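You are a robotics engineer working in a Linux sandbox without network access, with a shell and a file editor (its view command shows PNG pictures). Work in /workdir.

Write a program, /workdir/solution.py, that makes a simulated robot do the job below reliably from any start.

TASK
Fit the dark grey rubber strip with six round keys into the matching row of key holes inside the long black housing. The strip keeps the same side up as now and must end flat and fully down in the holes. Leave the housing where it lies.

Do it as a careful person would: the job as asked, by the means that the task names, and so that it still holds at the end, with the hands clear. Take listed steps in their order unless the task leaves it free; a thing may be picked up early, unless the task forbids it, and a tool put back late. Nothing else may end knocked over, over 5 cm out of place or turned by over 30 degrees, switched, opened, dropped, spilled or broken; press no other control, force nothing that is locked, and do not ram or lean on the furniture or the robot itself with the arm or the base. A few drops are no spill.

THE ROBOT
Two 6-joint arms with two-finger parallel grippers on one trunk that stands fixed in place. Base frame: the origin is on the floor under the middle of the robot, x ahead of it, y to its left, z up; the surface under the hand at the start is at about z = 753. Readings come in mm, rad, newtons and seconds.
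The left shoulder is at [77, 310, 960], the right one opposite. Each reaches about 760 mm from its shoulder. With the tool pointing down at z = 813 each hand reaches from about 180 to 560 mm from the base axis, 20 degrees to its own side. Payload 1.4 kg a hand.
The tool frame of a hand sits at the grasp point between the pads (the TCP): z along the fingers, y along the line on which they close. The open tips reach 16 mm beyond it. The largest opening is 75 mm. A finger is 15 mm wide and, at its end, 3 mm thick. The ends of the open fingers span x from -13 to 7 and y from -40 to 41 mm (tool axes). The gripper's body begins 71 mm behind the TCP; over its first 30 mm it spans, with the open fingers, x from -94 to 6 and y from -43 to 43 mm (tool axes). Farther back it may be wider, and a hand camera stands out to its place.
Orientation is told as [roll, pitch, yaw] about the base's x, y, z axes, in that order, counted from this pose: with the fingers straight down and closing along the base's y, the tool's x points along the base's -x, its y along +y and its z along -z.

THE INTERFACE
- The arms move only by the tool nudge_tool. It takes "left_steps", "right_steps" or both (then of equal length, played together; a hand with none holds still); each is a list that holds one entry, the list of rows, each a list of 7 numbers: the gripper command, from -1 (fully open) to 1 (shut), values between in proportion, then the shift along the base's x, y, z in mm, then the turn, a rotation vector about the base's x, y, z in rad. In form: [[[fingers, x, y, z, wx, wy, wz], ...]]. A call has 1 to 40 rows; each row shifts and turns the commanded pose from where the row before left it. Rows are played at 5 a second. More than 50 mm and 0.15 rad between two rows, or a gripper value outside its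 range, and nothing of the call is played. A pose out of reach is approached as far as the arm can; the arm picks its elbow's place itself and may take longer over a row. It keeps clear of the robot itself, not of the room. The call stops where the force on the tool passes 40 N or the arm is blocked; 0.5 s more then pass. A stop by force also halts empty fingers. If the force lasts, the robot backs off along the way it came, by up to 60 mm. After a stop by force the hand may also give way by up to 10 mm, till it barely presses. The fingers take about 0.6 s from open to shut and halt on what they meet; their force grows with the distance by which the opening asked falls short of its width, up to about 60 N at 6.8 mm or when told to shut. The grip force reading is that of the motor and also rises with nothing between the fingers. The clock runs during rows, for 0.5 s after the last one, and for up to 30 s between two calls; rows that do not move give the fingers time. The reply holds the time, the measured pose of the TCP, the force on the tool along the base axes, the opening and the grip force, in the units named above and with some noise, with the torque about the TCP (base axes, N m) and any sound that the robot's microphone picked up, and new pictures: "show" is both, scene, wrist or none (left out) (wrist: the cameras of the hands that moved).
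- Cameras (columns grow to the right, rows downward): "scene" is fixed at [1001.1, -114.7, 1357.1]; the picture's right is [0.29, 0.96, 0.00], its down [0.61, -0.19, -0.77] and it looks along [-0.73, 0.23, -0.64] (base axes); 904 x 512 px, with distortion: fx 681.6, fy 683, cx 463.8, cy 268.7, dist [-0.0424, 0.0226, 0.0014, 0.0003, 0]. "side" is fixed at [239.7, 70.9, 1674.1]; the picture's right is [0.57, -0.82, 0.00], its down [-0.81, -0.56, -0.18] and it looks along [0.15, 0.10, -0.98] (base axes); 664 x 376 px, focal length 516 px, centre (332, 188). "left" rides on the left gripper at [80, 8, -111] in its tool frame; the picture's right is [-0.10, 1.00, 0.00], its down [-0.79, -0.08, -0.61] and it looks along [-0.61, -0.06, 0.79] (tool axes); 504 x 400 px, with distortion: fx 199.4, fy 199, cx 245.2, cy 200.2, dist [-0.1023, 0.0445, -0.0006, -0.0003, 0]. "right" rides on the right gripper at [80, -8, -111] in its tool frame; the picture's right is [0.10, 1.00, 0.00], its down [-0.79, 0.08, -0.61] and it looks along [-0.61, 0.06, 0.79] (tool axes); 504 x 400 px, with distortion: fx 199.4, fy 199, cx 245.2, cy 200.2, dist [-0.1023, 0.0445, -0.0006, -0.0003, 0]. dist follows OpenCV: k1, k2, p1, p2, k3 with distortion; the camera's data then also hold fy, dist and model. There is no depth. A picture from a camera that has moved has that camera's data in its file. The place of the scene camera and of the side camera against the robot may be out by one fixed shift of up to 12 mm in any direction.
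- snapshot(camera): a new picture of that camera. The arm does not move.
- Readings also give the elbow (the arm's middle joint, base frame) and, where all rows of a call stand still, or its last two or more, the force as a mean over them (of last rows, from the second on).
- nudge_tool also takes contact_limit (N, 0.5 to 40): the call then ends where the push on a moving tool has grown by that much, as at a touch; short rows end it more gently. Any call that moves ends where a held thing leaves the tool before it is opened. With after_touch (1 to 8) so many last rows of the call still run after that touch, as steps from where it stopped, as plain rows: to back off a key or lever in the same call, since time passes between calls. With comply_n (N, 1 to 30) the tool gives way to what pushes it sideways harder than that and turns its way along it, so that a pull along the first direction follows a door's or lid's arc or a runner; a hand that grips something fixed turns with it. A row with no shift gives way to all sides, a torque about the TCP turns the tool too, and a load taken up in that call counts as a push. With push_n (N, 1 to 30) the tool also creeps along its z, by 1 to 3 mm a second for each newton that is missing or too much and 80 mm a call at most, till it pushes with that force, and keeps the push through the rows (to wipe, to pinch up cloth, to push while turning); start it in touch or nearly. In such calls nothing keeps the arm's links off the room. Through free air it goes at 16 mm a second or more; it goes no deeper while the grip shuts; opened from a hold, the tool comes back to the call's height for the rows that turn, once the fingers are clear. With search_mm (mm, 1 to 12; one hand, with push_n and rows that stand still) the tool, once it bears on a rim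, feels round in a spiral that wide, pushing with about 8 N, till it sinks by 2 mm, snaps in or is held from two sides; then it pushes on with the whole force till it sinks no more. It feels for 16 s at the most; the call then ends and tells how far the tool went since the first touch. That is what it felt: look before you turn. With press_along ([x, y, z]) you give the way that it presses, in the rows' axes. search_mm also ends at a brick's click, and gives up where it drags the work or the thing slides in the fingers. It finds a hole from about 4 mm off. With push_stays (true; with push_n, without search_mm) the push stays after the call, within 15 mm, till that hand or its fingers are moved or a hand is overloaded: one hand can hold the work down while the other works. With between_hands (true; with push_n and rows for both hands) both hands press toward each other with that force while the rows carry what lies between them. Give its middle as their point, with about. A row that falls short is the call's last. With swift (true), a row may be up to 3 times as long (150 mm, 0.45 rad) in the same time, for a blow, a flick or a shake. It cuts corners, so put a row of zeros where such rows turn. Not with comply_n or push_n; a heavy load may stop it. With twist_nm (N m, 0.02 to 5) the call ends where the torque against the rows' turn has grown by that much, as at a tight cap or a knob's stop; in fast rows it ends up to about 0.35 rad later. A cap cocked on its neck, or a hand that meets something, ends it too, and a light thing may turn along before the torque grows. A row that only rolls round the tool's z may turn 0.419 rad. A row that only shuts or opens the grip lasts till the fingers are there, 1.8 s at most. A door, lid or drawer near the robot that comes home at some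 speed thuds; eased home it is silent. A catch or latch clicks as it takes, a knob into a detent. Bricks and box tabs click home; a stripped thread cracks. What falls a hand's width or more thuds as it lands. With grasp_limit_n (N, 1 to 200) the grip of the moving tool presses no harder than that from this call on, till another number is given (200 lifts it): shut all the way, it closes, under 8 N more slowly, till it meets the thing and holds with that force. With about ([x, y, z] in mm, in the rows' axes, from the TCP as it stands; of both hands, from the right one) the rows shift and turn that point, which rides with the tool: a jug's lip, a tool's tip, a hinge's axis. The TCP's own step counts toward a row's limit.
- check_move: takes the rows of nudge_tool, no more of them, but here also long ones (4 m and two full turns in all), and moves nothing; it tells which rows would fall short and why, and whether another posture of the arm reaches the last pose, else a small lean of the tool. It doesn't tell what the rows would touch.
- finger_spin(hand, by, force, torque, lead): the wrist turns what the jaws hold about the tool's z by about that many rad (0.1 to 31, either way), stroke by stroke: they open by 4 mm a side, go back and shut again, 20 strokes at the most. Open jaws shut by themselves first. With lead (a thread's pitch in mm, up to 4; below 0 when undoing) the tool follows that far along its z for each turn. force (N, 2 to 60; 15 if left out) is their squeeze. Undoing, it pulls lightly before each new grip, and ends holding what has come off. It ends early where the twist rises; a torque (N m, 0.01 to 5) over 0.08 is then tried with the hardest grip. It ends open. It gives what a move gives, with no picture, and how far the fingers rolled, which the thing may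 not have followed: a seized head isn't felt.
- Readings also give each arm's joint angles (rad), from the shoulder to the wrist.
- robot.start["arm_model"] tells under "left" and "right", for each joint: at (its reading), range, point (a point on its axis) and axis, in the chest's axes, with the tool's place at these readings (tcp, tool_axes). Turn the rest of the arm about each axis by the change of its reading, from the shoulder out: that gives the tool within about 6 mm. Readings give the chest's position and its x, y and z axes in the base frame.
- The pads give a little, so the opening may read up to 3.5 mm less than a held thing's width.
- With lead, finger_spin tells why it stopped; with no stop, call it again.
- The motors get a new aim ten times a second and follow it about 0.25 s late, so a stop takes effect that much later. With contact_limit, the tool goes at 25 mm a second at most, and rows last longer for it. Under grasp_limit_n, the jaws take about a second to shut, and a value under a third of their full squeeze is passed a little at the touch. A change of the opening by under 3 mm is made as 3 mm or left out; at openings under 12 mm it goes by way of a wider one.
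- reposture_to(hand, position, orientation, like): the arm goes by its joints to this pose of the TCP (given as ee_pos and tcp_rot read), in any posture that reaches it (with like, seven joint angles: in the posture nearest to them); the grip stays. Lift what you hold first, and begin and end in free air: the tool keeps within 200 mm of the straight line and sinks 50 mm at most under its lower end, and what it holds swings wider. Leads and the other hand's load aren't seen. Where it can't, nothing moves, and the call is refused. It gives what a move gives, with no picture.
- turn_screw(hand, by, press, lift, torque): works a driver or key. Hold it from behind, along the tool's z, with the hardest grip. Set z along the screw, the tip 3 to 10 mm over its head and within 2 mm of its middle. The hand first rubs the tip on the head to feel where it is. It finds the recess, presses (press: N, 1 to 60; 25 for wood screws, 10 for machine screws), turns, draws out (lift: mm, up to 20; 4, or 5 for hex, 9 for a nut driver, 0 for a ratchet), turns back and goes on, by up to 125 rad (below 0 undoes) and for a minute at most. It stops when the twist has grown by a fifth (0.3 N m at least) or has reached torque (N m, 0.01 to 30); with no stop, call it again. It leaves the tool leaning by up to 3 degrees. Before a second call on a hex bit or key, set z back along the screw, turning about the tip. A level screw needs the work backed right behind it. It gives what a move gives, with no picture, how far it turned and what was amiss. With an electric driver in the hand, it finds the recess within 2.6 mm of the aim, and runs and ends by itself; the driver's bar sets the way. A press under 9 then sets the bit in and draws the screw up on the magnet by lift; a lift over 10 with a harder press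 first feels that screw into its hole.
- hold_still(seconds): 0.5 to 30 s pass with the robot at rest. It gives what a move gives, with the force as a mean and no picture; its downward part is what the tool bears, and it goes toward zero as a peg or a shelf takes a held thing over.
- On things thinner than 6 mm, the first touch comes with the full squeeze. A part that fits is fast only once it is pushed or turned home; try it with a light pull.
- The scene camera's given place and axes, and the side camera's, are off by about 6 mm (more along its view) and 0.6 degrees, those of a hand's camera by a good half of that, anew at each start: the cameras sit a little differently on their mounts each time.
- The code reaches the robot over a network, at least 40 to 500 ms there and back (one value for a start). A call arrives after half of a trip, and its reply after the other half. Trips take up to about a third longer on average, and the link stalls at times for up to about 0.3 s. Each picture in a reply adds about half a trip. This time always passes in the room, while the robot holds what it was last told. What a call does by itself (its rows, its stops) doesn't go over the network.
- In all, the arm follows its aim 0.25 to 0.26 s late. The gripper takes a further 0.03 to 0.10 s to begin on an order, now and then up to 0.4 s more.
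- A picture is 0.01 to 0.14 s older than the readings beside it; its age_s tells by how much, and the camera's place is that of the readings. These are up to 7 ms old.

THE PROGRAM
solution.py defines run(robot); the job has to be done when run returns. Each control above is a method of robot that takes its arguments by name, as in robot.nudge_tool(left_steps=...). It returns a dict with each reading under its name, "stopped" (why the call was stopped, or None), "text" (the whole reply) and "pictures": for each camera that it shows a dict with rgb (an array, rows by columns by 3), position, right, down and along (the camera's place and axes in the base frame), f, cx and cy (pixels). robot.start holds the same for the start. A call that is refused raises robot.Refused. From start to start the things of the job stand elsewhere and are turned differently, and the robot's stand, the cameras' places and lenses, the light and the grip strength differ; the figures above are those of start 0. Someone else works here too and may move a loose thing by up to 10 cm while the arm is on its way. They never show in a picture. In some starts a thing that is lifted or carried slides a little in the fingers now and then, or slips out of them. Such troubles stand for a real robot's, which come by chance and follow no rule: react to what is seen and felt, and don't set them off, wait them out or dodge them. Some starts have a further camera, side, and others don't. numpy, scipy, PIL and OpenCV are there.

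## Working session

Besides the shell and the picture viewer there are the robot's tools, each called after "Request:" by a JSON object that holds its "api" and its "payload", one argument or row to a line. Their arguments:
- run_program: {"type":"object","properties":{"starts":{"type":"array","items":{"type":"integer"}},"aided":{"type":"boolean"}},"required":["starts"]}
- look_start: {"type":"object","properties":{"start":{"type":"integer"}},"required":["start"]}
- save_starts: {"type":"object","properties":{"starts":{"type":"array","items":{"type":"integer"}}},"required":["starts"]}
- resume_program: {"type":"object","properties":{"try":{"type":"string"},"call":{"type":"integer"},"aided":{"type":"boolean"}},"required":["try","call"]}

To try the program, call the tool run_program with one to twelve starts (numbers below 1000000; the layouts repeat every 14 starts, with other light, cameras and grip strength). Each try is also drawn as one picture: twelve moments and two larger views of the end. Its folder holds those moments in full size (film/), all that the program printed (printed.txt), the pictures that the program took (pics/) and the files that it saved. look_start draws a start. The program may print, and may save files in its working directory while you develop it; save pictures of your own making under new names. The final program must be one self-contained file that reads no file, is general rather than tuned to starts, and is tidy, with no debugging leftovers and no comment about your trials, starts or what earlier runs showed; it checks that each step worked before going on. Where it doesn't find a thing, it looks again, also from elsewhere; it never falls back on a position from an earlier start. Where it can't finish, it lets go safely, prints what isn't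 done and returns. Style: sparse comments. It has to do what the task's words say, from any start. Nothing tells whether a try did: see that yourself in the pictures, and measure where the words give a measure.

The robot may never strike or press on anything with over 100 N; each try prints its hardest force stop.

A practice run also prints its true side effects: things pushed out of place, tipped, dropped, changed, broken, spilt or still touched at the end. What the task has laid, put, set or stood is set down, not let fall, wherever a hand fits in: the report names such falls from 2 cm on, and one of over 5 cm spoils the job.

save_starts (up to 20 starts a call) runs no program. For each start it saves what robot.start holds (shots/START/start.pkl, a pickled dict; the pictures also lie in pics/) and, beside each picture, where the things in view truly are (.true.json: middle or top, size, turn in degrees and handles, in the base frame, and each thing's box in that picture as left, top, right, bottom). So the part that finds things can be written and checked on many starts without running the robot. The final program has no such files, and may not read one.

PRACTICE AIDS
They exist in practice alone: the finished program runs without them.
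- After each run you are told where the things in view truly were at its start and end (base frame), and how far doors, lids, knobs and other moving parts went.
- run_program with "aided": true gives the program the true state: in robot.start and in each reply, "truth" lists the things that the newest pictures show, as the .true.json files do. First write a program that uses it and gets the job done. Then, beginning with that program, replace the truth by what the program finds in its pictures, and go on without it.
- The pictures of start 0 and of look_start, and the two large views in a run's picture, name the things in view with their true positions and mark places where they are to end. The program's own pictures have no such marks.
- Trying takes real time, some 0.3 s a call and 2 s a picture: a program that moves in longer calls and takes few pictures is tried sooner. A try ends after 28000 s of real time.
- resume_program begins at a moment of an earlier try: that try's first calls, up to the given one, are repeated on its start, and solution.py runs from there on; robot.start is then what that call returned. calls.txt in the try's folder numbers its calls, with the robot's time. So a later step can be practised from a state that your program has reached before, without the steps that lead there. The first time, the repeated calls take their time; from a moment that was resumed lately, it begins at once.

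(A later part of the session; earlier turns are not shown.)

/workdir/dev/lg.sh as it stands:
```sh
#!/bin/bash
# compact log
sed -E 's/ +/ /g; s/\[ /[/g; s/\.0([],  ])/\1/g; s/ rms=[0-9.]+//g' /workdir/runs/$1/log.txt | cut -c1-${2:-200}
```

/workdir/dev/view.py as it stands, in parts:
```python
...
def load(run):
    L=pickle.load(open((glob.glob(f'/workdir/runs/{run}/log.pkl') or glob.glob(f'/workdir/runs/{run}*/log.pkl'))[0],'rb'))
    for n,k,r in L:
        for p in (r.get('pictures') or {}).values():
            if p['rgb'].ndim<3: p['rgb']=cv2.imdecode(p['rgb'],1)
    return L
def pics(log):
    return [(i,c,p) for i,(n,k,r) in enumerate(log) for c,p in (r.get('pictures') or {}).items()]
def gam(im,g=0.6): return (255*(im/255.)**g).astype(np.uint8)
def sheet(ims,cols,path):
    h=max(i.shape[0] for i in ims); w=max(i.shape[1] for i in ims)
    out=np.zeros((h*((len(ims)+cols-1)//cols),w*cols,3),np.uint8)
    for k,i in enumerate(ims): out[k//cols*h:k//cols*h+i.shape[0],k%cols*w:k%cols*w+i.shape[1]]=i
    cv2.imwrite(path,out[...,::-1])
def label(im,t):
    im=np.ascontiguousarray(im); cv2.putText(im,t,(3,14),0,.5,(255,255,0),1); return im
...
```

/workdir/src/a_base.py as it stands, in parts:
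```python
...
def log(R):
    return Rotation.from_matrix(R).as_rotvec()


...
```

Request:
{"api": "run_program", "payload": {
  "starts": [5,10,6,12,2,4,7,8,9,13],
  "aided": true
}}

```text
start 5: the program ran to its end; ended at 319 s after 246 calls; force stops 0; side effects: none; picture: runs/024_start5/film.png
truly, at the start (base frame, mm): silicone key strip middle [428.0, 99.0, 757.0], turned 132.0 degrees; key holes top [499.0, -22.0, 755.0], turned 2.0 degrees; inspection stamp middle [450.0, 185.0, 792.0], turned 0.0 degrees; ink pad middle [585.0, 192.0, 761.0], turned -90.0 degrees; lot card middle [416.0, -250.0, 761.0], turned -90.0 degrees; panel housing middle [500.0, -43.0, 768.0], turned 2.0 degrees; key strip tray middle [540.0, -250.0, 771.0], turned -92.0 degrees; circuit board middle [464.0, -407.0, 793.0], turned -135.0 degrees; tester mains plug middle [745.0, 238.0, 819.0], turned 0.0 degrees; circuit board middle [479.0, -399.0, 766.0], turned -105.0 degrees; circuit board middle [466.0, -426.0, 783.0], turned -93.0 degrees; circuit board middle [511.0, -396.0, 765.0], turned -149.0 degrees
truly, at the end (base frame, mm): silicone key strip middle [498.0, -18.0, 760.0], turned -177.0 degrees; key holes top [498.0, -18.0, 755.0], turned 3.0 degrees; circuit board middle [464.0, -407.0, 793.0], turned -135.0 degrees; circuit board middle [466.0, -426.0, 783.0], turned -93.0 degrees; lot card middle [416.0, -250.0, 761.0], turned -90.0 degrees; circuit board middle [479.0, -399.0, 766.0], turned -105.0 degrees; circuit board middle [493.0, -449.0, 774.0], turned -126.0 degrees; circuit board middle [511.0, -396.0, 765.0], turned -149.0 degrees; circuit board middle [523.0, -404.0, 784.0], turned -115.0 degrees; circuit board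 middle [528.0, -469.0, 774.0], turned -139.0 degrees; inspection stamp middle [450.0, 185.0, 792.0], turned 0.0 degrees; circuit board middle [546.0, -401.0, 772.0], turned 94.0 degrees; circuit board middle [551.0, -475.0, 776.0], turned -115.0 degrees; key strip tray middle [540.0, -250.0, 771.0], turned -92.0 degrees; circuit board middle [578.0, -476.0, 777.0], turned -142.0 degrees; circuit board middle [599.0, -396.0, 771.0], turned -84.0 degrees
The strip is seated.

start 10: the program ran to its end; ended at 138 s after 115 calls; force stops 0; side effects: none; picture: runs/024_start10/film.png
truly, at the start (base frame, mm): silicone key strip middle [473.0, 105.0, 757.0], turned -121.0 degrees; key holes top [487.0, 2.0, 755.0], turned 6.0 degrees; inspection stamp middle [450.0, 235.0, 792.0], turned 0.0 degrees; lot card middle [416.0, -200.0, 761.0], turned -90.0 degrees; panel housing middle [489.0, -19.0, 768.0], turned 6.0 degrees; ink pad middle [585.0, 242.0, 761.0], turned -90.0 degrees; key strip tray middle [540.0, -200.0, 771.0], turned -92.0 degrees; circuit board middle [464.0, -357.0, 793.0], turned -135.0 degrees; circuit board middle [479.0, -349.0, 766.0], turned -105.0 degrees; circuit board middle [511.0, -346.0, 765.0], turned -149.0 degrees; circuit board middle [466.0, -376.0, 783.0], turned -93.0 degrees; circuit board middle [523.0, -354.0, 784.0], turned -115.0 degrees; circuit board middle [546.0, -351.0, 772.0], turned 94.0 degrees; circuit board middle [493.0, -399.0, 774.0], turned -126.0 degrees; circuit board middle [599.0, -346.0, 771.0], turned -84.0 degrees; circuit board middle [528.0, -419.0, 774.0], turned -139.0 degrees
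truly, at the end (base frame, mm): silicone key strip middle [485.0, 3.0, 760.0], turned -174.0 degrees; key holes top [486.0, 4.0, 755.0], turned 6.0 degrees; circuit board middle [464.0, -357.0, 793.0], turned -135.0 degrees; circuit board middle [466.0, -376.0, 783.0], turned -93.0 degrees; circuit board middle [493.0, -399.0, 774.0], turned -126.0 degrees; circuit board middle [479.0, -349.0, 766.0], turned -105.0 degrees; inspection stamp middle [450.0, 235.0, 792.0], turned 0.0 degrees; circuit board middle [511.0, -346.0, 765.0], turned -149.0 degrees; circuit board middle [523.0, -354.0, 784.0], turned -115.0 degrees; lot card middle [416.0, -200.0, 761.0], turned -90.0 degrees; circuit board middle [528.0, -419.0, 774.0], turned -139.0 degrees; circuit board middle [551.0, -425.0, 776.0], turned -115.0 degrees; circuit board middle [546.0, -351.0, 772.0], turned 94.0 degrees; circuit board middle [578.0, -426.0, 777.0], turned -142.0 degrees; circuit board middle [599.0, -346.0, 771.0], turned -84.0 degrees; key strip tray middle [540.0, -200.0, 771.0], turned -92.0 degrees
The strip is seated.

start 6: the program ran to its end; ended at 152 s after 93 calls; force stops 0; side effects: none; picture: runs/024_start6/film.png
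truly, at the start (base frame, mm): silicone key strip middle [511.0, 132.0, 757.0], turned 0.0 degrees; key holes top [489.0, -9.0, 755.0], turned 5.0 degrees; lot card middle [416.0, -200.0, 761.0], turned -90.0 degrees; panel housing middle [491.0, -30.0, 768.0], turned 5.0 degrees; inspection stamp middle [450.0, 235.0, 792.0], turned 0.0 degrees; key strip tray middle [540.0, -200.0, 771.0], turned -92.0 degrees; circuit board middle [464.0, -357.0, 793.0], turned -135.0 degrees; ink pad middle [585.0, 242.0, 761.0], turned -90.0 degrees; circuit board middle [480.0, -349.0, 766.0], turned -105.0 degrees; circuit board middle [511.0, -346.0, 765.0], turned -149.0 degrees; circuit board middle [466.0, -376.0, 783.0], turned -93.0 degrees; circuit board middle [523.0, -354.0, 784.0], turned -115.0 degrees; circuit board middle [546.0, -351.0, 772.0], turned 94.0 degrees; circuit board middle [493.0, -399.0, 774.0], turned -126.0 degrees; circuit board middle [599.0, -346.0, 771.0], turned -84.0 degrees; circuit board middle [528.0, -419.0, 774.0], turned -139.0 degrees
truly, at the end (base frame, mm): silicone key strip middle [487.0, -6.0, 760.0], turned 4.0 degrees; key holes top [488.0, -5.0, 755.0], turned 4.0 degrees; circuit board middle [464.0, -357.0, 793.0], turned -135.0 degrees; circuit board middle [466.0, -376.0, 783.0], turned -93.0 degrees; circuit board middle [493.0, -399.0, 774.0], turned -126.0 degrees; circuit board middle [480.0, -349.0, 766.0], turned -105.0 degrees; inspection stamp middle [450.0, 235.0, 792.0], turned 0.0 degrees; circuit board middle [511.0, -346.0, 765.0], turned -149.0 degrees; circuit board middle [523.0, -354.0, 784.0], turned -115.0 degrees; circuit board middle [528.0, -419.0, 774.0], turned -139.0 degrees; lot card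 middle [416.0, -200.0, 761.0], turned -90.0 degrees; circuit board middle [551.0, -425.0, 776.0], turned -115.0 degrees; circuit board middle [546.0, -351.0, 772.0], turned 94.0 degrees; circuit board middle [578.0, -426.0, 777.0], turned -142.0 degrees; circuit board middle [599.0, -346.0, 771.0], turned -84.0 degrees; key strip tray middle [540.0, -200.0, 771.0], turned -92.0 degrees
The strip is seated.

start 12: the program ran to its end; ended at 404 s after 235 calls; force stops 0; side effects: panel was pushed out of place; picture: runs/024_start12/film.png
truly, at the start (base frame, mm): silicone key strip middle [473.0, 63.0, 757.0], turned -147.0 degrees; key holes top [493.0, -117.0, 755.0], turned 163.0 degrees; lot card middle [416.0, -250.0, 761.0], turned -90.0 degrees; panel housing middle [499.0, -97.0, 768.0], turned 163.0 degrees; key strip tray middle [540.0, -250.0, 771.0], turned -92.0 degrees; circuit board middle [464.0, -407.0, 793.0], turned -135.0 degrees; circuit board middle [479.0, -399.0, 766.0], turned -105.0 degrees; circuit board middle [466.0, -426.0, 783.0], turned -93.0 degrees; circuit board middle [511.0, -396.0, 765.0], turned -149.0 degrees; circuit board middle [523.0, -404.0, 784.0], turned -115.0 degrees; circuit board middle [546.0, -401.0, 772.0], turned 94.0 degrees; circuit board middle [493.0, -449.0, 774.0], turned -126.0 degrees; circuit board middle [528.0, -469.0, 774.0], turned -139.0 degrees; circuit board middle [599.0, -396.0, 771.0], turned -84.0 degrees; inspection stamp middle [450.0, 185.0, 792.0], turned 0.0 degrees; circuit board middle [551.0, -475.0, 776.0], turned -115.0 degrees
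truly, at the end (base frame, mm): silicone key strip middle [543.0, 2.0, 771.0], turned -166.0 degrees; key holes top [533.0, -8.0, 755.0], turned 179.0 degrees; circuit board middle [464.0, -407.0, 793.0], turned -135.0 degrees; circuit board middle [466.0, -426.0, 783.0], turned -93.0 degrees; lot card middle [416.0, -250.0, 761.0], turned -90.0 degrees; circuit board middle [479.0, -399.0, 766.0], turned -105.0 degrees; circuit board middle [493.0, -449.0, 774.0], turned -126.0 degrees; circuit board middle [511.0, -396.0, 765.0], turned -149.0 degrees; circuit board middle [523.0, -404.0, 784.0], turned -115.0 degrees; circuit board middle [528.0, -469.0, 774.0], turned -139.0 degrees; inspection stamp middle [450.0, 185.0, 792.0], turned 0.0 degrees; circuit board middle [546.0, -401.0, 772.0], turned 94.0 degrees; circuit board middle [551.0, -475.0, 776.0], turned -115.0 degrees; key strip tray middle [540.0, -250.0, 771.0], turned -92.0 degrees; circuit board middle [578.0, -476.0, 777.0], turned -142.0 degrees; circuit board middle [599.0, -396.0, 771.0], turned -84.0 degrees
truly, parts that move: tester lid turns from 0 (shut) to 100 (open) degrees: -0 at the start, -0 to -0 on the way, -0 at the end
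Not done: the strip is not where it was seen.

start 2: the program ran to its end; ended at 157 s after 134 calls; force stops 0; side effects: none; picture: runs/024_start2/film.png
truly, at the start (base frame, mm): silicone key strip middle [392.0, 53.0, 757.0], turned -49.0 degrees; key holes top [392.0, -78.0, 755.0], turned 4.0 degrees; inspection stamp middle [350.0, 185.0, 792.0], turned 0.0 degrees; ink pad middle [485.0, 192.0, 761.0], turned -90.0 degrees; panel housing middle [394.0, -99.0, 768.0], turned 4.0 degrees; lot card middle [316.0, -250.0, 761.0], turned -90.0 degrees; key strip tray middle [440.0, -250.0, 771.0], turned -92.0 degrees; circuit board middle [364.0, -407.0, 793.0], turned -135.0 degrees; circuit board middle [411.0, -396.0, 765.0], turned -149.0 degrees; circuit board middle [379.0, -399.0, 766.0], turned -105.0 degrees; circuit board middle [366.0, -426.0, 783.0], turned -93.0 degrees; circuit board middle [423.0, -404.0, 784.0], turned -115.0 degrees; circuit board middle [446.0, -401.0, 772.0], turned 94.0 degrees; green tested bin middle [650.0, 20.0, 783.0], turned -91.0 degrees; circuit board middle [651.0, 20.0, 762.0], turned -3.0 degrees; circuit board middle [393.0, -449.0, 774.0], turned -126.0 degrees
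truly, at the end (base frame, mm): silicone key strip middle [393.0, -77.0, 760.0], turned 4.0 degrees; key holes top [392.0, -78.0, 755.0], turned 4.0 degrees; circuit board middle [364.0, -407.0, 793.0], turned -135.0 degrees; circuit board middle [366.0, -426.0, 783.0], turned -93.0 degrees; circuit board middle [379.0, -399.0, 766.0], turned -105.0 degrees; circuit board middle [393.0, -449.0, 774.0], turned -126.0 degrees; circuit board middle [423.0, -404.0, 784.0], turned -115.0 degrees; circuit board middle [411.0, -396.0, 765.0], turned -149.0 degrees; circuit board middle [402.0, -473.0, 776.0], turned -39.0 degrees; circuit board middle [428.0, -469.0, 774.0], turned -139.0 degrees; lot card middle [316.0, -250.0, 761.0], turned -90.0 degrees; circuit board middle [446.0, -401.0, 772.0], turned 94.0 degrees; circuit board middle [451.0, -475.0, 776.0], turned -115.0 degrees; circuit board middle [478.0, -476.0, 777.0], turned -142.0 degrees; inspection stamp middle [350.0, 185.0, 792.0], turned 0.0 degrees; key strip tray middle [440.0, -250.0, 771.0], turned -92.0 degrees
The strip is seated.

start 4: the program ran to its end; ended at 107 s after 68 calls; force stops 0; side effects: none; picture: runs/024_start4/film.png
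truly, at the start (base frame, mm): silicone key strip middle [462.0, 70.0, 757.0], turned 150.0 degrees; key holes top [414.0, -43.0, 755.0], turned -14.0 degrees; inspection stamp middle [350.0, 185.0, 792.0], turned 0.0 degrees; panel housing middle [409.0, -63.0, 768.0], turned -14.0 degrees; lot card middle [316.0, -250.0, 761.0], turned -90.0 degrees; ink pad middle [485.0, 192.0, 761.0], turned -90.0 degrees; key strip tray middle [440.0, -250.0, 771.0], turned -92.0 degrees; circuit board middle [364.0, -407.0, 793.0], turned -135.0 degrees; circuit board middle [411.0, -396.0, 765.0], turned -149.0 degrees; circuit board middle [379.0, -399.0, 766.0], turned -105.0 degrees; circuit board middle [446.0, -401.0, 772.0], turned 94.0 degrees; circuit board middle [423.0, -404.0, 784.0], turned -115.0 degrees; circuit board middle [366.0, -426.0, 783.0], turned -93.0 degrees; tester mains plug middle [645.0, 238.0, 819.0], turned 0.0 degrees; red reject bin middle [650.0, -105.0, 783.0], turned -89.0 degrees; circuit board middle [649.0, -106.0, 762.0], turned 3.0 degrees
truly, at the end (base frame, mm): silicone key strip middle [415.0, -39.0, 760.0], turned 166.0 degrees; key holes top [415.0, -39.0, 755.0], turned -14.0 degrees; circuit board middle [364.0, -407.0, 793.0], turned -135.0 degrees; circuit board middle [366.0, -426.0, 783.0], turned -93.0 degrees; circuit board middle [379.0, -399.0, 766.0], turned -105.0 degrees; circuit board middle [393.0, -449.0, 774.0], turned -126.0 degrees; circuit board middle [423.0, -404.0, 784.0], turned -115.0 degrees; circuit board middle [411.0, -396.0, 765.0], turned -149.0 degrees; circuit board middle [402.0, -473.0, 776.0], turned -39.0 degrees; circuit board middle [428.0, -469.0, 774.0], turned -139.0 degrees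; lot card middle [316.0, -250.0, 761.0], turned -90.0 degrees; circuit board middle [446.0, -401.0, 772.0], turned 94.0 degrees; circuit board middle [451.0, -475.0, 776.0], turned -115.0 degrees; inspection stamp middle [350.0, 185.0, 792.0], turned 0.0 degrees; circuit board middle [478.0, -476.0, 777.0], turned -142.0 degrees; circuit board middle [499.0, -396.0, 771.0], turned -84.0 degrees
The strip is seated.

start 7: the program ran to its end; ended at 90 s after 87 calls; force stops 0; side effects: none; picture: runs/024_start7/film.png
truly, at the start (base frame, mm): silicone key strip middle [477.0, -11.0, 757.0], turned -142.0 degrees; key holes top [420.0, -88.0, 755.0], turned 0.0 degrees; inspection stamp middle [350.0, 135.0, 792.0], turned 0.0 degrees; lot card middle [316.0, -300.0, 761.0], turned -90.0 degrees; key strip tray middle [440.0, -300.0, 771.0], turned -92.0 degrees; panel housing middle [420.0, -109.0, 768.0], turned 0.0 degrees; ink pad middle [485.0, 142.0, 761.0], turned -90.0 degrees; circuit board middle [364.0, -457.0, 793.0], turned -135.0 degrees; circuit board middle [411.0, -446.0, 765.0], turned -149.0 degrees; circuit board middle [446.0, -451.0, 772.0], turned 94.0 degrees; circuit board middle [423.0, -454.0, 784.0], turned -115.0 degrees; circuit board middle [379.0, -449.0, 766.0], turned -105.0 degrees; circuit board middle [366.0, -476.0, 783.0], turned -93.0 degrees; circuit board middle [499.0, -446.0, 771.0], turned -84.0 degrees; red reject bin middle [650.0, -155.0, 783.0], turned -89.0 degrees; circuit board middle [393.0, -499.0, 774.0], turned -126.0 degrees
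truly, at the end (base frame, mm): silicone key strip middle [419.0, -89.0, 760.0], turned 179.0 degrees; key holes top [420.0, -89.0, 755.0], turned -1.0 degrees; circuit board middle [364.0, -457.0, 793.0], turned -135.0 degrees; circuit board middle [366.0, -476.0, 783.0], turned -93.0 degrees; lot card middle [316.0, -300.0, 761.0], turned -90.0 degrees; circuit board middle [379.0, -449.0, 766.0], turned -105.0 degrees; circuit board middle [411.0, -446.0, 765.0], turned -149.0 degrees; circuit board middle [423.0, -454.0, 784.0], turned -115.0 degrees; circuit board middle [393.0, -499.0, 774.0], turned -126.0 degrees; circuit board middle [446.0, -451.0, 772.0], turned 94.0 degrees; circuit board middle [402.0, -523.0, 776.0], turned -39.0 degrees; circuit board middle [428.0, -519.0, 774.0], turned -139.0 degrees; key strip tray middle [440.0, -300.0, 771.0], turned -92.0 degrees; circuit board middle [451.0, -525.0, 776.0], turned -115.0 degrees; circuit board middle [478.0, -526.0, 777.0], turned -142.0 degrees; circuit board middle [499.0, -446.0, 771.0], turned -84.0 degrees
truly, parts that move: tester lid turns from 0 (shut) to 100 (open) degrees: -0 at the start, -0 to -0 on the way, -0 at the end
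The strip is seated.

start 8: the program ran to its end; ended at 138 s after 125 calls; force stops 0; side effects: none; picture: runs/024_start8/film.png
truly, at the start (base frame, mm): silicone key strip middle [471.0, 68.0, 757.0], turned 28.0 degrees; key holes top [433.0, -50.0, 755.0], turned 9.0 degrees; inspection stamp middle [400.0, 185.0, 792.0], turned 0.0 degrees; lot card middle [366.0, -250.0, 761.0], turned -90.0 degrees; panel housing middle [436.0, -71.0, 768.0], turned 9.0 degrees; key strip tray middle [490.0, -250.0, 771.0], turned -92.0 degrees; ink pad middle [535.0, 192.0, 761.0], turned -90.0 degrees; circuit board middle [414.0, -407.0, 793.0], turned -135.0 degrees; circuit board middle [461.0, -396.0, 765.0], turned -149.0 degrees; circuit board middle [429.0, -399.0, 766.0], turned -105.0 degrees; circuit board middle [473.0, -404.0, 784.0], turned -115.0 degrees; circuit board middle [416.0, -426.0, 783.0], turned -93.0 degrees; circuit board middle [496.0, -401.0, 772.0], turned 94.0 degrees; circuit board middle [443.0, -449.0, 774.0], turned -126.0 degrees; circuit board middle [549.0, -396.0, 771.0], turned -84.0 degrees; circuit board middle [478.0, -469.0, 774.0], turned -139.0 degrees
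truly, at the end (base frame, mm): silicone key strip middle [432.0, -50.0, 760.0], turned 9.0 degrees; key holes top [432.0, -49.0, 755.0], turned 9.0 degrees; circuit board middle [414.0, -407.0, 793.0], turned -135.0 degrees; circuit board middle [416.0, -426.0, 783.0], turned -93.0 degrees; circuit board middle [429.0, -399.0, 766.0], turned -105.0 degrees; circuit board middle [443.0, -449.0, 774.0], turned -126.0 degrees; lot card middle [366.0, -250.0, 761.0], turned -90.0 degrees; circuit board middle [461.0, -396.0, 765.0], turned -149.0 degrees; circuit board middle [473.0, -404.0, 784.0], turned -115.0 degrees; circuit board middle [478.0, -469.0, 774.0], turned -139.0 degrees; circuit board middle [496.0, -401.0, 772.0], turned 94.0 degrees; circuit board middle [501.0, -475.0, 776.0], turned -115.0 degrees; inspection stamp middle [400.0, 185.0, 792.0], turned 0.0 degrees; circuit board middle [528.0, -476.0, 777.0], turned -142.0 degrees; key strip tray middle [490.0, -250.0, 771.0], turned -92.0 degrees; circuit board middle [549.0, -396.0, 771.0], turned -84.0 degrees
The strip is seated.

start 9: the program ran to its end; ended at 77 s after 64 calls; force stops 0; side effects: none; picture: runs/024_start9/film.png
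truly, at the start (base frame, mm): silicone key strip middle [417.0, 6.0, 757.0], turned -23.0 degrees; key holes top [413.0, -82.0, 755.0], turned -8.0 degrees; lot card middle [316.0, -250.0, 761.0], turned -90.0 degrees; inspection stamp middle [350.0, 185.0, 792.0], turned 0.0 degrees; key strip tray middle [440.0, -250.0, 771.0], turned -92.0 degrees; panel housing middle [410.0, -103.0, 768.0], turned -8.0 degrees; ink pad middle [485.0, 192.0, 761.0], turned -90.0 degrees; circuit board middle [364.0, -407.0, 793.0], turned -135.0 degrees; circuit board middle [411.0, -396.0, 765.0], turned -149.0 degrees; circuit board middle [379.0, -399.0, 766.0], turned -105.0 degrees; circuit board middle [423.0, -404.0, 784.0], turned -115.0 degrees; circuit board middle [446.0, -401.0, 772.0], turned 94.0 degrees; circuit board middle [366.0, -426.0, 783.0], turned -93.0 degrees; circuit board middle [499.0, -396.0, 771.0], turned -84.0 degrees; circuit board middle [393.0, -449.0, 774.0], turned -126.0 degrees; circuit board middle [428.0, -469.0, 774.0], turned -139.0 degrees
truly, at the end (base frame, mm): silicone key strip middle [414.0, -77.0, 760.0], turned -7.0 degrees; key holes top [414.0, -76.0, 755.0], turned -7.0 degrees; circuit board middle [364.0, -407.0, 793.0], turned -135.0 degrees; circuit board middle [366.0, -426.0, 783.0], turned -93.0 degrees; circuit board middle [379.0, -399.0, 766.0], turned -105.0 degrees; circuit board middle [393.0, -449.0, 774.0], turned -126.0 degrees; circuit board middle [423.0, -404.0, 784.0], turned -115.0 degrees; circuit board middle [411.0, -396.0, 765.0], turned -149.0 degrees; circuit board middle [402.0, -473.0, 776.0], turned -39.0 degrees; circuit board middle [428.0, -469.0, 774.0], turned -139.0 degrees;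 lot card middle [316.0, -250.0, 761.0], turned -90.0 degrees; circuit board middle [446.0, -401.0, 772.0], turned 94.0 degrees; circuit board middle [451.0, -475.0, 776.0], turned -115.0 degrees; circuit board middle [478.0, -476.0, 777.0], turned -142.0 degrees; inspection stamp middle [350.0, 185.0, 792.0], turned 0.0 degrees; key strip tray middle [440.0, -250.0, 771.0], turned -92.0 degrees
The strip is seated.

start 13: the program ran to its end; ended at 91 s after 75 calls; force stops 0; side effects: none; picture: runs/024_start13/film.png
truly, at the start (base frame, mm): silicone key strip middle [329.0, 129.0, 757.0], turned 134.0 degrees; key holes top [405.0, -16.0, 755.0], turned -177.0 degrees; inspection stamp middle [350.0, 235.0, 792.0], turned 0.0 degrees; panel housing middle [404.0, 5.0, 768.0], turned -177.0 degrees; lot card middle [316.0, -200.0, 761.0], turned -90.0 degrees; key strip tray middle [440.0, -200.0, 771.0], turned -92.0 degrees; ink pad middle [485.0, 242.0, 761.0], turned -90.0 degrees; circuit board middle [364.0, -357.0, 793.0], turned -135.0 degrees; circuit board middle [379.0, -349.0, 766.0], turned -105.0 degrees; circuit board middle [411.0, -346.0, 765.0], turned -149.0 degrees; circuit board middle [366.0, -376.0, 783.0], turned -93.0 degrees; circuit board middle [423.0, -354.0, 784.0], turned -115.0 degrees; circuit board middle [446.0, -351.0, 772.0], turned 94.0 degrees; tester mains plug middle [645.0, 288.0, 819.0], turned 0.0 degrees; circuit board middle [393.0, -399.0, 774.0], turned -126.0 degrees; red reject bin middle [650.0, -55.0, 783.0], turned -89.0 degrees
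truly, at the end (base frame, mm): silicone key strip middle [404.0, -15.0, 760.0], turned -177.0 degrees; key holes top [405.0, -16.0, 755.0], turned -177.0 degrees; circuit board middle [364.0, -357.0, 793.0], turned -135.0 degrees; circuit board middle [366.0, -376.0, 783.0], turned -93.0 degrees; circuit board middle [393.0, -399.0, 774.0], turned -126.0 degrees; circuit board middle [379.0, -349.0, 766.0], turned -105.0 degrees; circuit board middle [402.0, -423.0, 776.0], turned -39.0 degrees; circuit board middle [423.0, -354.0, 784.0], turned -115.0 degrees; circuit board middle [428.0, -419.0, 774.0], turned -139.0 degrees; circuit board middle [411.0, -346.0, 765.0], turned -149.0 degrees; inspection stamp middle [350.0, 235.0, 792.0], turned 0.0 degrees; circuit board middle [451.0, -425.0, 776.0], turned -115.0 degrees; circuit board middle [446.0, -351.0, 772.0], turned 94.0 degrees; circuit board middle [478.0, -426.0, 777.0], turned -142.0 degrees; lot card middle [316.0, -200.0, 761.0], turned -90.0 degrees; circuit board middle [499.0, -346.0, 771.0], turned -84.0 degrees
The strip is seated.
```

```bash
cd /workdir && cat > dev/brief.sh <<'E'
#!/bin/bash
/workdir/dev/lg.sh $1 ${2:-150} | grep -v 'mv \[' | grep -v '] strip \[' | grep -v '] held \[' | grep -v tips | grep -v '] miss ' | grep -v '] fingers' | grep -v '] housing \[' | grep -v '] slope' | sed -E 's/\| H.*//; s/n=[0-9/]+//'
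E
chmod +x dev/brief.sh; dev/brief.sh 024_start12 | head -90; for s in 5 10 6 2 4 7 8 9 13; do echo == $s; grep -E 'SETBACK|TEXT|STOP|PLAN' runs/024_start$s/log.txt | sed -E 's/np.float64//g; s/ +/ /g'| cut -c1-110; done
```

```text
[1] located housing [480.81 -127.3 752.92] [0.13 0.2 163.11]  [186. 29.3 1701.2] T [473, 63, 757] -147 0 [753, 762] H [493, -117] 163.0
[2] located strip [459.34 55.35 760.65] [-0. -1.01 -146.88]  [186. 29.3 1701.2] T [473, 63, 757] -147 0 [753, 762] H [493, -117] 163.0
[2] PLAN right 17 None
[7] lean [-1.21 3.28 -0.03]
[9] located strip [475.48 69.19 764.54] [-0. -0.61 -145.14]  [389.56 -85.76 943.95] T [473, 63, 757] -147 0 [753, 762] H [493, -117] 163.0
[12] PLAN right 8 ('left', np.float64(14.0), array([476.39, -11.51, 762. ]))
[16] strip None T [547, 6, 757] -150 0 [753, 762] H [493, -117] 163.0
[16] SETBACK the strip is not where it was seen
[18] located strip [552.87 7.87 770.19] [-0. 0.32 32.99]  [386.4 6. 947.7] T [547, 6, 757] -150 0 [753, 762] H [493, -117] 163.0
[21] PLAN right 26 None
[35] touch [-2.4 -1.7 -0.3 -2.2 -1.3 0.1 -0.1 -0.2]
[36] tip [8.34 0.01 18.78]
[44] bite 5.76
[69] bite 2.23
[73] rel [-4.66 1.84 32.44] [-6.52 0.58 0.81] fit [5.07 30.81] 
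[75] rel [-0.13 1.55 38.36] [-5.58 0.01 0.11] fit [0.98 36.17] 
[77] rel [-1.16 -0.31 20.03] [-6.36 0.15 -0.17] fit [1.72 17.98] 
[80] rel [0.32 2.03 10.61] [-5.19 -0.02 0.34] fit [1.75 8.43] 
[82] rel [-0.16 0.89 10.95] [-5.78 0.32 0.05] fit [0.31 9.07] 
[84] rel [-0.05 1.07 10.87] [-5.68 0.56 -0.02] fit [0.41 9.23] 
[86] rel [0.37 1.41 11.41] [-6.02 0.1 0.09] fit [0.85 9.31] 
[88] rel [1.64 1.75 10.06] [-5.09 0.51 0.09] fit [1.99 8.36] 
[90] rel [1.43 1.89 10.62] [-4.93 0.25 0.15] fit [2.01 8.67] 
[92] rel [0.73 0.93 11.41] [-5.77 -0.28 -0.57] fit [1.1 9.49] 
[94] rel [1.19 1.08 11.18] [-5.61 -0.43 -0.14] fit [1.36 9.4 ] 
[96] rel [0.79 1.28 11.41] [-5.79 -0.11 0.26] fit [1.16 9.32] 
[98] rel [0.6 1.22 11.53] [-5.89 0.07 0.06] fit [0.81 9.4 ] 
[100] rel [1.9 1.72 10.85] [-5.52 -0.1 0.42] fit [2.41 8.74] 
[102] rel [0.5 1.36 12.19] [-5.9 0.52 -0.3 ] fit [1.03 10.5 ] 
[104] rel [1.07 1.75 11.8 ] [-4.7 -0.27 0.4 ] fit [1.92 9.86] 
[106] rel [0.99 1.66 11.92] [-5.71 0.33 0.18] fit [1.49 10.05] 
[108] rel [2.03 1.64 11.54] [-5.55 -0.18 0.06] fit [2.29 9.52] 
[110] rel [2.41 1.51 11.48] [-5.42 -0.42 -0.16] fit [2.66 9.69] 
[112] rel [2. 1.41 11.52] [-5.27 -0.12 -0.14] fit [2.21 9.44] 
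[114] rel [2.16 1.44 11.56] [-5.64 -0.3 -0.06] fit [2.34 9.66] 
[116] rel [2.06 1.4 11.42] [-5.69 -0.16 -0.09] fit [2.23 9.38] 
[118] rel [2.08 1.39 11.27] [-5.54 -0.17 -0.15] fit [2.27 9.23] 
[120] rel [1.9 1.53 11.34] [-5.39 -0.27 -0.07] fit [2.15 9.4 ] 
[122] rel [1.86 1.3 11.24] [-5.31 -0.36 -0.49] fit [2.21 9.39] 
[124] rel [1.73 1.35 11.09] [-5.22 -0.19 -0.48] fit [2.11 9.07] 
[126] rel [1.56 1.48 11.23] [-5.67 -0.36 -0. ] fit [1.79 9.39] 
[128] rel [1.14 1.3 11.32] [-5.76 -0.3 -0. ] fit [1.32 9.41] 
[130] rel [0.39 1.12 11.47] [-5.79 -0. -0.08] fit [0.63 9.28] 
[132] rel [1.42 1.34 10.73] [-5.78 0.04 0.08] fit [1.58 8.57] 
[134] rel [1.4 1.55 10.85] [-5.71 0.01 0.2 ] fit [1.75 8.66] 
[136] rel [0.63 1.3 11.38] [-5.89 -0.23 -0.27] fit [1.07 9.41] 
[138] rel [1.28 1.57 10.9 ] [-5.88 -0.34 0.16] fit [1.66 9.04] 
[138] SETBACK the keys did not enter the holes
[146] touch [-0.2 0. -0.3 -0.1]
[166] located strip [557.39 6.25 775.89] [0.03 -2.08 -161.58]  [389.7 165.8 992.1] T [543, 2, 771] -166 49 [759, 783] H [533, -8] 179.0
[169] PLAN right 26 None
[171] strip None T [543, 2, 771] -166 49 [759, 783] H [533, -8] 179.0
[171] SETBACK the strip is not where it was seen
[187] located strip [556.81 6.69 776.7 ] [0.05 -2.33 -161.85]  [389.9 168.2 991.6] T [543, 2, 771] -166 49 [759, 783] H [533, -8] 179.0
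[190] PLAN right 26 None
[192] strip None T [543, 2, 771] -166 49 [759, 783] H [533, -8] 179.0
[192] SETBACK the strip is not where it was seen
[208] located strip [556.94 6.35 776.92] [-0.05 2.25 17.45]  [389.2 169. 991.6] T [543, 2, 771] -166 49 [759, 783] H [533, -8] 179.0
[211] PLAN right 26 None
[213] strip None T [543, 2, 771] -166 49 [759, 783] H [533, -8] 179.0
[213] SETBACK the strip is not where it was seen
[229] located strip [556.81 6.53 776.88] [-0.03 2.14 18.06]  [391.1 166.9 993.1] T [543, 2, 771] -166 49 [759, 783] H [533, -8] 179.0
[232] PLAN right 26 None
[234] strip None T [543, 2, 771] -166 49 [759, 783] H [533, -8] 179.0
[234] SETBACK the strip is not where it was seen
== 5
[6] PLAN right 17.0 ('left', (8.0), array([443.82, 43.43, 762. ]))
[15] PLAN right 11.0 ('left', (8.0), array([433.92, 47.91, 762. ]))
[54] PLAN right 11.0 None
[107] SETBACK the strip does not lie right in the hand
[110] PLAN right 11.0 None
[153] STOPPED stopped in row 4 (right hand): the held thing left the tool; the commanded pose is now the measu
[153] SETBACK the right arm was stopped
[154] STOPPED stopped in row 1 (right hand): the held thing left the tool; the commanded pose is now the measu
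[154] SETBACK the right arm was stopped
[157] PLAN right 11.0 None
== 10
[7] PLAN right 17.0 ('left', (8.0), array([455.08, 43.07, 762. ]))
[16] PLAN right 17.0 ('left', (8.0), array([448.91, 58.34, 762. ]))
[51] PLAN right 14.0 None
== 6
[6] PLAN right 17.0 ('left', (11.0), array([457.14, 40.45, 762. ]))
[15] PLAN right 17.0 ('left', (8.0), array([460.74, 55.9 , 762. ]))
[19] SETBACK the strip is not where it was seen
[27] PLAN left 26.0 None
[36] PLAN left 23.0 None
== 2
[2] PLAN right 8.0 None
[9] PLAN right 8.0 None
[13] SETBACK the strip is not where it was seen
[18] PLAN right 8.0 ('left', (8.0), array([396.76, -20.83, 762. ]))
[74] PLAN right 8.0 None
== 4
[2] PLAN left 14.0 None
[9] PLAN left 11.0 None
== 7
[2] PLAN right 14.0 None
[9] PLAN right 14.0 None
== 8
[6] PLAN right 8.0 ('left', (8.0), array([417.19, -5.19, 762. ]))
[15] PLAN right 8.0 ('left', (8.0), array([431.91, -1.84, 762. ]))
[51] PLAN right 8.0 None
== 9
[2] PLAN right 8.0 None
[9] PLAN right 8.0 None
== 13
[3] PLAN left 8.0 None
[11] PLAN left 8.0 None
```

```bash
cd /workdir && dev/lg.sh 024_start12 200 | awk -F'[][]' '$2>=64 && $2<=90' | grep -v tips | sed -E 's/n=[0-9/]+//g' | cut -c1-175; echo ...; dev/lg.sh 024_start12 200 | awk -F'[][]' '$2>=91 && $2<=148' | grep -E 'held' | sed -E 's/n=[0-9/]+//g' | awk 'NR%4==0'; dev/lg.sh 024_start12 200 | awk -F'[][]' '$2>=138 && $2<=148'
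```

```text
[64] mv [-4.91 -3.26 -5.83] bend 0.98 [1.5 3.89 1.39 -0.17 -2.11 1.84] [1.22 14.23 11.07 6.2 2.31 3.11]
[65] strip [548.82 18.62 768.65] [-0. 0.15 31.14]  T [547, 6, 757] -150 0 [753, 762] H [493, -117] 163.0
[65] miss [-5.8 0.51 -6.17]
[66] mv [-1.36 -0.06 0.41] bend 0.97 [1. 6.2 -0.62 -0.17 -1.94 1.72] [1.22 14.23 13.07 6.2 2.15 3.11]
[67] strip [548.84 19.09 768.95] [0. 0.11 31.32]  T [547, 6, 757] -150 0 [753, 762] H [493, -117] 163.0
[67] miss [-1.43 0.58 0.1 ]
[68] fingers 0 15.1 [-0.1 0.1 0.5]
[69] held [1.54 1.47 19.58] [179.96 -25.74 -179.91] 15.1 6 T [547, 8, 758] -150 1 [753, 762] H [493, -117] 163.0
[69] bite 2.23
[70] mv [-0.3 -0.3 -3.7] bend 0.88 [1. 1.2 4.37 -3.36 -1.94 1.72] [1.22 14.23 13.07 6.2 2.15 3.11]
[71] held [1.99 1.42 19.14] [179.98 -25.79 -179.96] 15.1 6 T [547, 8, 793] -150 1 [788, 798] H [493, -117] 163.0
[72] mv [-4.33 -0.62 -5.03] bend 1.5 [0.03 0.06 1.37 -0.36 -0.52 3.59] [1.22 14.23 10.07 6.2 3.57 4.98]
[73] held [1.04 2.1 20.49] [179.99 -25.6 -179.97] 15.1 6 T [491, -115, 788] 164 7 [782, 793] H [493, -117] 163.0
[73] rel [-4.66 1.84 32.44] [-6.52 0.58 0.81] fit [5.07 30.81] | H [499.96 -111.15 761.44] [-0.38 0.07 163.86] 
[74] mv [-0.79 0.37 -0.95] bend 1.49 [-1.01 -1.84 2.39 -2.84 -0.52 3.77] [1.22 14.23 9.06 6.2 3.57 4.98]
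[75] held [1.05 2.14 20.68] [179.97 -25.55 -179.93] 15.1 6 T [495, -117, 794] 163 7 [789, 800] H [493, -117] 163.0
[75] rel [-0.13 1.55 38.36] [-5.58 0.01 0.11] fit [0.98 36.17] | H [499.39 -111.4 762.41] [0.05 -0.03 163.83] 
[76] mv [-2.57 -0.06 -2.6 ] bend 1.52 [-2.01 -1.98 -0.6 -1.46 -2.13 3.77] [1. 14.09 6.07 4.82 3.57 4.98]
[77] held [0.85 1.7 20.91] [179.99 -25.39 -179.98] 15.1 6 T [493, -118, 776] 163 7 [770, 782] H [493, -117] 163.0
[77] rel [-1.16 -0.31 20.03] [-6.36 0.15 -0.17] fit [1.72 17.98] | H [498.89 -111.16 760.63] [-0.25 0.06 163.99] 
[78] fingers 0 14.6 [0.7 -0.2 -0.1]
[79] mv [0.9 0.12 0.48] bend 1.54 [-1.38 -0.97 -1.67 1.6 -0.62 5.3 ] [1. 14.09 6.07 4.82 2.05 3.44]
[80] held [1.12 1.8 20.93] [180. -25.54 -180. ] 14.6 6 T [495, -116, 767] 164 6 [761, 773] H [493, -117] 163.0
[80] rel [0.32 2.03 10.61] [-5.19 -0.02 0.34] fit [1.75 8.43] | H [498.92 -111.88 761.23] [-0.02 -0.08 163.88] 
[81] mv [-0.1 0.37 -0.26] bend 1.53 [-1.19 -2.45 -0.04 -0.11 0.66 5.58] [1.19 14.09 4.43 3.11 3.33 3.72]
[82] held [1.27 1.82 20.76] [180. -25.7 -179.99] 14.6 6 T [495, -118, 767] 163 7 [761, 772] H [493, -117] 163.0
[82] rel [-0.16 0.89 10.95] [-5.78 0.32 0.05] fit [0.31 9.07] | H [498.76 -111.47 760.85] [-0.14 -0.15 163.91] 
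[83] mv [0.12 0.99 4.43] bend 1.53 [-1.61 -0.57 2.96 -3.11 1.9 5.58] [1.19 14.09 7.43 6.11 3.33 3.72]
[84] held [1.18 1.87 20.16] [-179.96 -25.91 179.92] 14.6 6 T [495, -117, 767] 163 7 [761, 772] H [493, -117] 163.0
[84] rel [-0.05 1.07 10.87] [-5.68 0.56 -0.02] fit [0.41 9.23] | H [498.86 -110.6 760.81] [-0.04 0.05 164.05] 
[85] mv [0.02 1.1 4.98] bend 1.54 [-2.65 2.86 7.96 -8.11 1.66 5.58] [1.19 14.09 7.43 6.11 3.33 3.72]
[86] held [1.08 1.94 20.56] [-179.92 -26.11 179.82] 14.6 6 T [496, -117, 767] 163 7 [761, 773] H [493, -117] 163.0
[86] rel [0.37 1.41 11.41] [-6.02 0.1 0.09] fit [0.85 9.31] | H [499.09 -110.47 760.13] [-0.29 -0.06 164.05] 
[87] mv [1.21 -0.07 4.97] bend 1.55 [-2.51 7.16 10.75 -13.06 1.08 5.58] [1.05 14.09 7.43 6.11 3.91 3.72]
[88] held [1.3 1.68 20.73] [-179.97 -26.95 179.93] 14.6 6 T [497, -117, 767] 163 6 [761, 772] H [493, -117] 163.0
[88] rel [1.64 1.75 10.06] [-5.09 0.51 0.09] fit [1.99 8.36] | H [498.62 -111.53 760.94] [0.32 -0.02 163.88] 
[89] mv [1.87 1.08 1.26] bend 1.56 [-1.71 8.12 10.04 -13.06 3.68 7.06] [1.86 13.12 7.43 6.11 6.51 3.72]
[90] held [1.45 2.06 20.07] [-179.86 -27.16 179.69] 14.6 6 T [497, -117, 767] 163 6 [761, 773] H [493, -117] 163.0
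[90] rel [1.43 1.89 10.62] [-4.93 0.25 0.15] fit [2.01 8.67] | H [498.62 -110.46 762.64] [0.42 0.12 164.07] 
...
[98] held [1.57 1.78 19.75] [-179.9 -27.85 179.77] 14.6 6 T [497, -118, 767] 163 7 [761, 773] H [493, -117] 163.0
[106] held [2.29 1.85 18.75] [-179.82 -29.22 179.61] 14.6 6 T [498, -118, 767] 163 6 [761, 773] H [493, -117] 163.0
[114] held [1.65 1.85 19.54] [-179.83 -29.72 179.63] 14.6 6 T [499, -118, 767] 163 6 [761, 774] H [493, -117] 163.0
[122] held [1.72 2.03 20.2 ] [-179.85 -30.55 179.67] 14.6 6 T [498, -118, 767] 163 6 [761, 773] H [493, -117] 163.0
[130] held [1.95 1.87 19.8 ] [-179.87 -31.23 179.7 ] 14.6 5 T [497, -118, 767] 163 6 [761, 773] H [493, -117] 163.0
[138] held [1.21 1.82 20.39] [-179.89 -32.08 179.75] 14.6 6 T [497, -118, 767] 163 6 [761, 773] H [493, -117] 163.0
[138] held [1.21 1.82 20.39] [-179.89 -32.08 179.75] 14.6 6 T [497, -118, 767] 163 6 [761, 773] H [493, -117] 163.0
[138] rel [1.28 1.57 10.9 ] [-5.88 -0.34 0.16] fit [1.66 9.04] | H [498.44 -110.44 762.59] [-0.24 -0.33 164.08] n=14/15
[138] tips 8.81
[138] SETBACK the keys did not enter the holes
[139] fingers 0 14.6 [-0.4 0.2 -0.3]
[140] mv [-13.8 -7.3 -19.57] bend 1.64 [3.18 21.13 17.85 14.77 -7.21 6.9 ] [1.07 11.14 6.56 12.26 5.6 4.22]
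[141] mv [-6.39 -11.77 -11.47] bend 1.21 [5.4 19.11 12.85 9.77 -12.21 4.77] [3.3 9.12 6.56 12.26 5.6 4.22]
[142] mv [-1.89 -4.57 13.53] bend 1.22 [6.96 24.11 15.83 6.77 -15.17 4.77] [3.3 9.12 9.55 15.26 5.6 4.22]
[146] touch [-0.2 0. -0.3 -0.1]
[147] fingers 30 29.8 [-2.1 2.2 -11.6]
[148] mv [-13.2 -4.6 -25.2] bend 1.22 [6.96 24.11 15.83 6.77 -15.17 4.77] [3.3 9.12 9.55 15.26 5.6 4.22]
```

```bash
cd /workdir/dev && python -c "
from view import *
L=load('024_start12'); P={i:p for i,c,p in pics(L) if c=='right'}
ims=[label(cv2.resize(gam(P[i]['rgb'])[40:340,100:400],None,fx=2,fy=2,interpolation=cv2.INTER_CUBIC),str(i)) for i in (77,84,110)]
sheet(ims,3,'/tmp/a.png')
"
```

```text
(no output)
```

View /tmp/a.png

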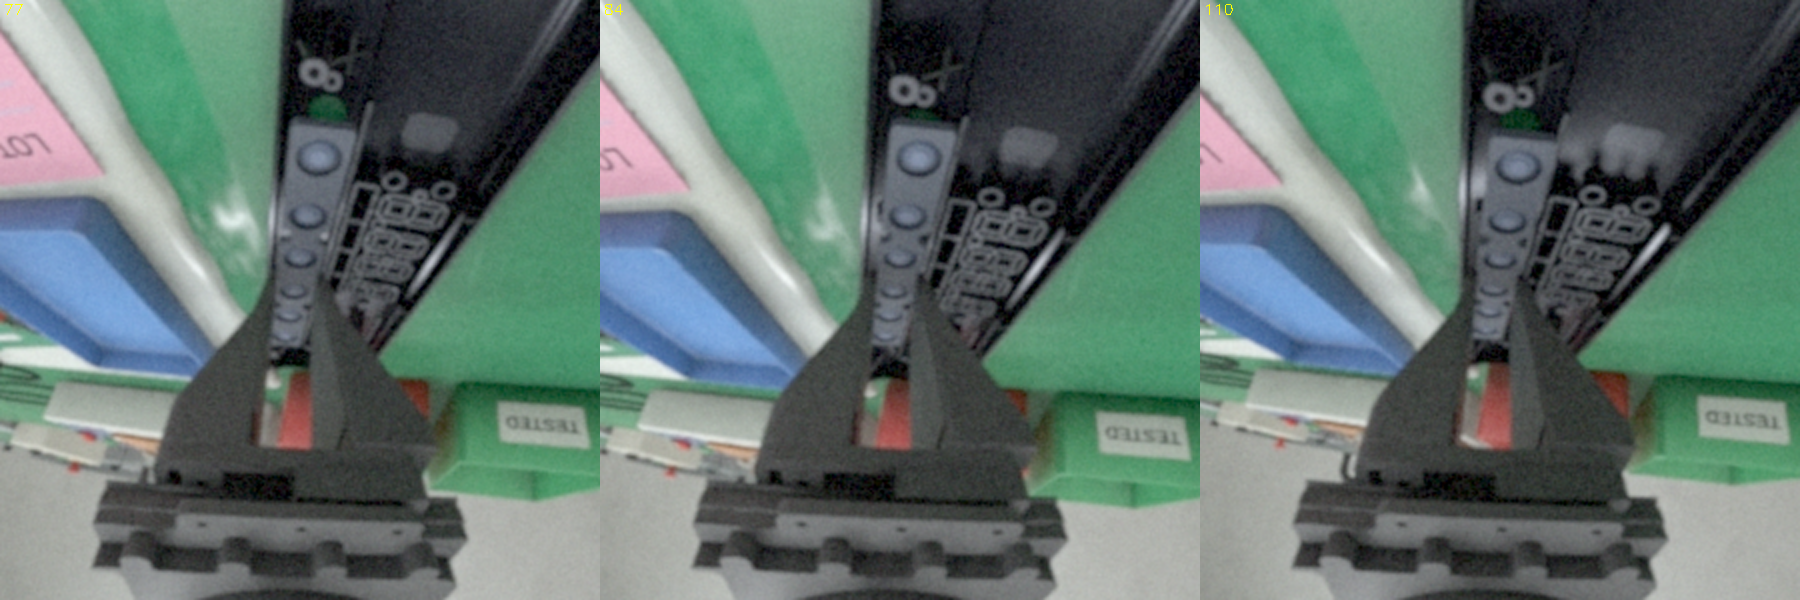

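```bash
cd /workdir/dev && cat > b1.py <<'E'
import re,sys,glob,numpy as np
np.set_printoptions(precision=1,suppress=True,linewidth=200,sign=' ')
num=lambda s:[float(x) for x in re.findall(r'-?\d+\.?\d*',s)]
for f in sorted(sum([glob.glob(f'/workdir/runs/{a}*/log.txt') for a in sys.argv[1:]],[])):
    T=None; rows=[]; out=[]
    def flush():
        global rows
        if rows: a=np.array(rows); print(f.split('/')[3],plan,'slope %.1f'%slope,'strip-H yaw',rel_yaw,'n',len(a),'vision-truth',a.mean(0),'sd',a.std(0))
        rows=[]
    for l in open(f):
        if ' PLAN ' in l: flush(); plan=l.split()[2:4]
        if ' slope ' in l: slope=float(l.split()[-1])
        m=re.search(r' T (\[.*)',l)
        if m: T=num(m.group(1))
        if '] final' in l: flush()
        m=re.search(r'  rel \[(.*?)\]',l)
        if m and T:
            r=num(m.group(1)); hy=(T[9]+90)%180-90; c,s=np.cos(np.radians(hy)),np.sin(np.radians(hy)); d=np.array(T[:2])-T[7:9]
            t=[c*d[0]+s*d[1],-s*d[0]+c*d[1],T[2]+4.5-762]
            rel_yaw=(round((T[3]-hy)/180)%2,round((T[9]-hy)/180)%2)
            if 3<r[2]<25: rows.append(np.array(r)-t)
    flush()
E
python b1.py 023 024
```

```text
023_start0 ['right', '28.0'] slope 0.6 strip-H yaw (0, 0) n 8 vision-truth [ 1.2 -0.8 -0.3] sd [ 0.3  0.5  0.3]
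023_start3 ['left', '17.0'] slope -2.1 strip-H yaw (1, 1) n 8 vision-truth [ 0.6  0.4 -0.1] sd [ 0.5  0.4  0.2]
024_start10 ['right', '14.0'] slope -1.3 strip-H yaw (1, 0) n 12 vision-truth [ 0.6 -0.4  0. ] sd [ 0.3  0.3  0.4]
024_start12 ['right', '26.0'] slope 0.4 strip-H yaw (1, 1) n 31 vision-truth [-3.1  0.8  1.7] sd [ 0.7  0.3  0.4]
024_start13 ['left', '8.0'] slope -2.8 strip-H yaw (1, 1) n 10 vision-truth [ 0.   0.7  0.1] sd [ 0.3  0.3  0.4]
024_start2 ['right', '8.0'] slope 3.5 strip-H yaw (0, 0) n 9 vision-truth [-0.1 -0.7  0.1] sd [ 0.4  1.   0.5]
024_start4 ['left', '11.0'] slope -2.4 strip-H yaw (1, 0) n 11 vision-truth [ 0.  -0.7  0.2] sd [ 0.3  0.3  0.3]
024_start5 ['right', '11.0'] slope -2.5 strip-H yaw (1, 0) n 16 vision-truth [ 0.2 -0.4 -0. ] sd [ 0.4  0.6  0.5]
024_start6 ['left', '23.0'] slope 2.5 strip-H yaw (0, 0) n 8 vision-truth [ 0.7 -0.6 -0.7] sd [ 0.4  0.2  0.1]
024_start7 ['right', '14.0'] slope -2.4 strip-H yaw (1, 0) n 5 vision-truth [ 0.6 -0.3  0.1] sd [ 0.2  0.2  0.3]
024_start8 ['right', '8.0'] slope 2.5 strip-H yaw (0, 0) n 8 vision-truth [ 0.2 -0.2 -0.3] sd [ 0.4  0.2  0.2]
024_start9 ['right', '8.0'] slope 2.5 strip-H yaw (0, 0) n 6 vision-truth [ 0.  -0.6 -0. ] sd [ 0.4  0.6  0.4]
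```

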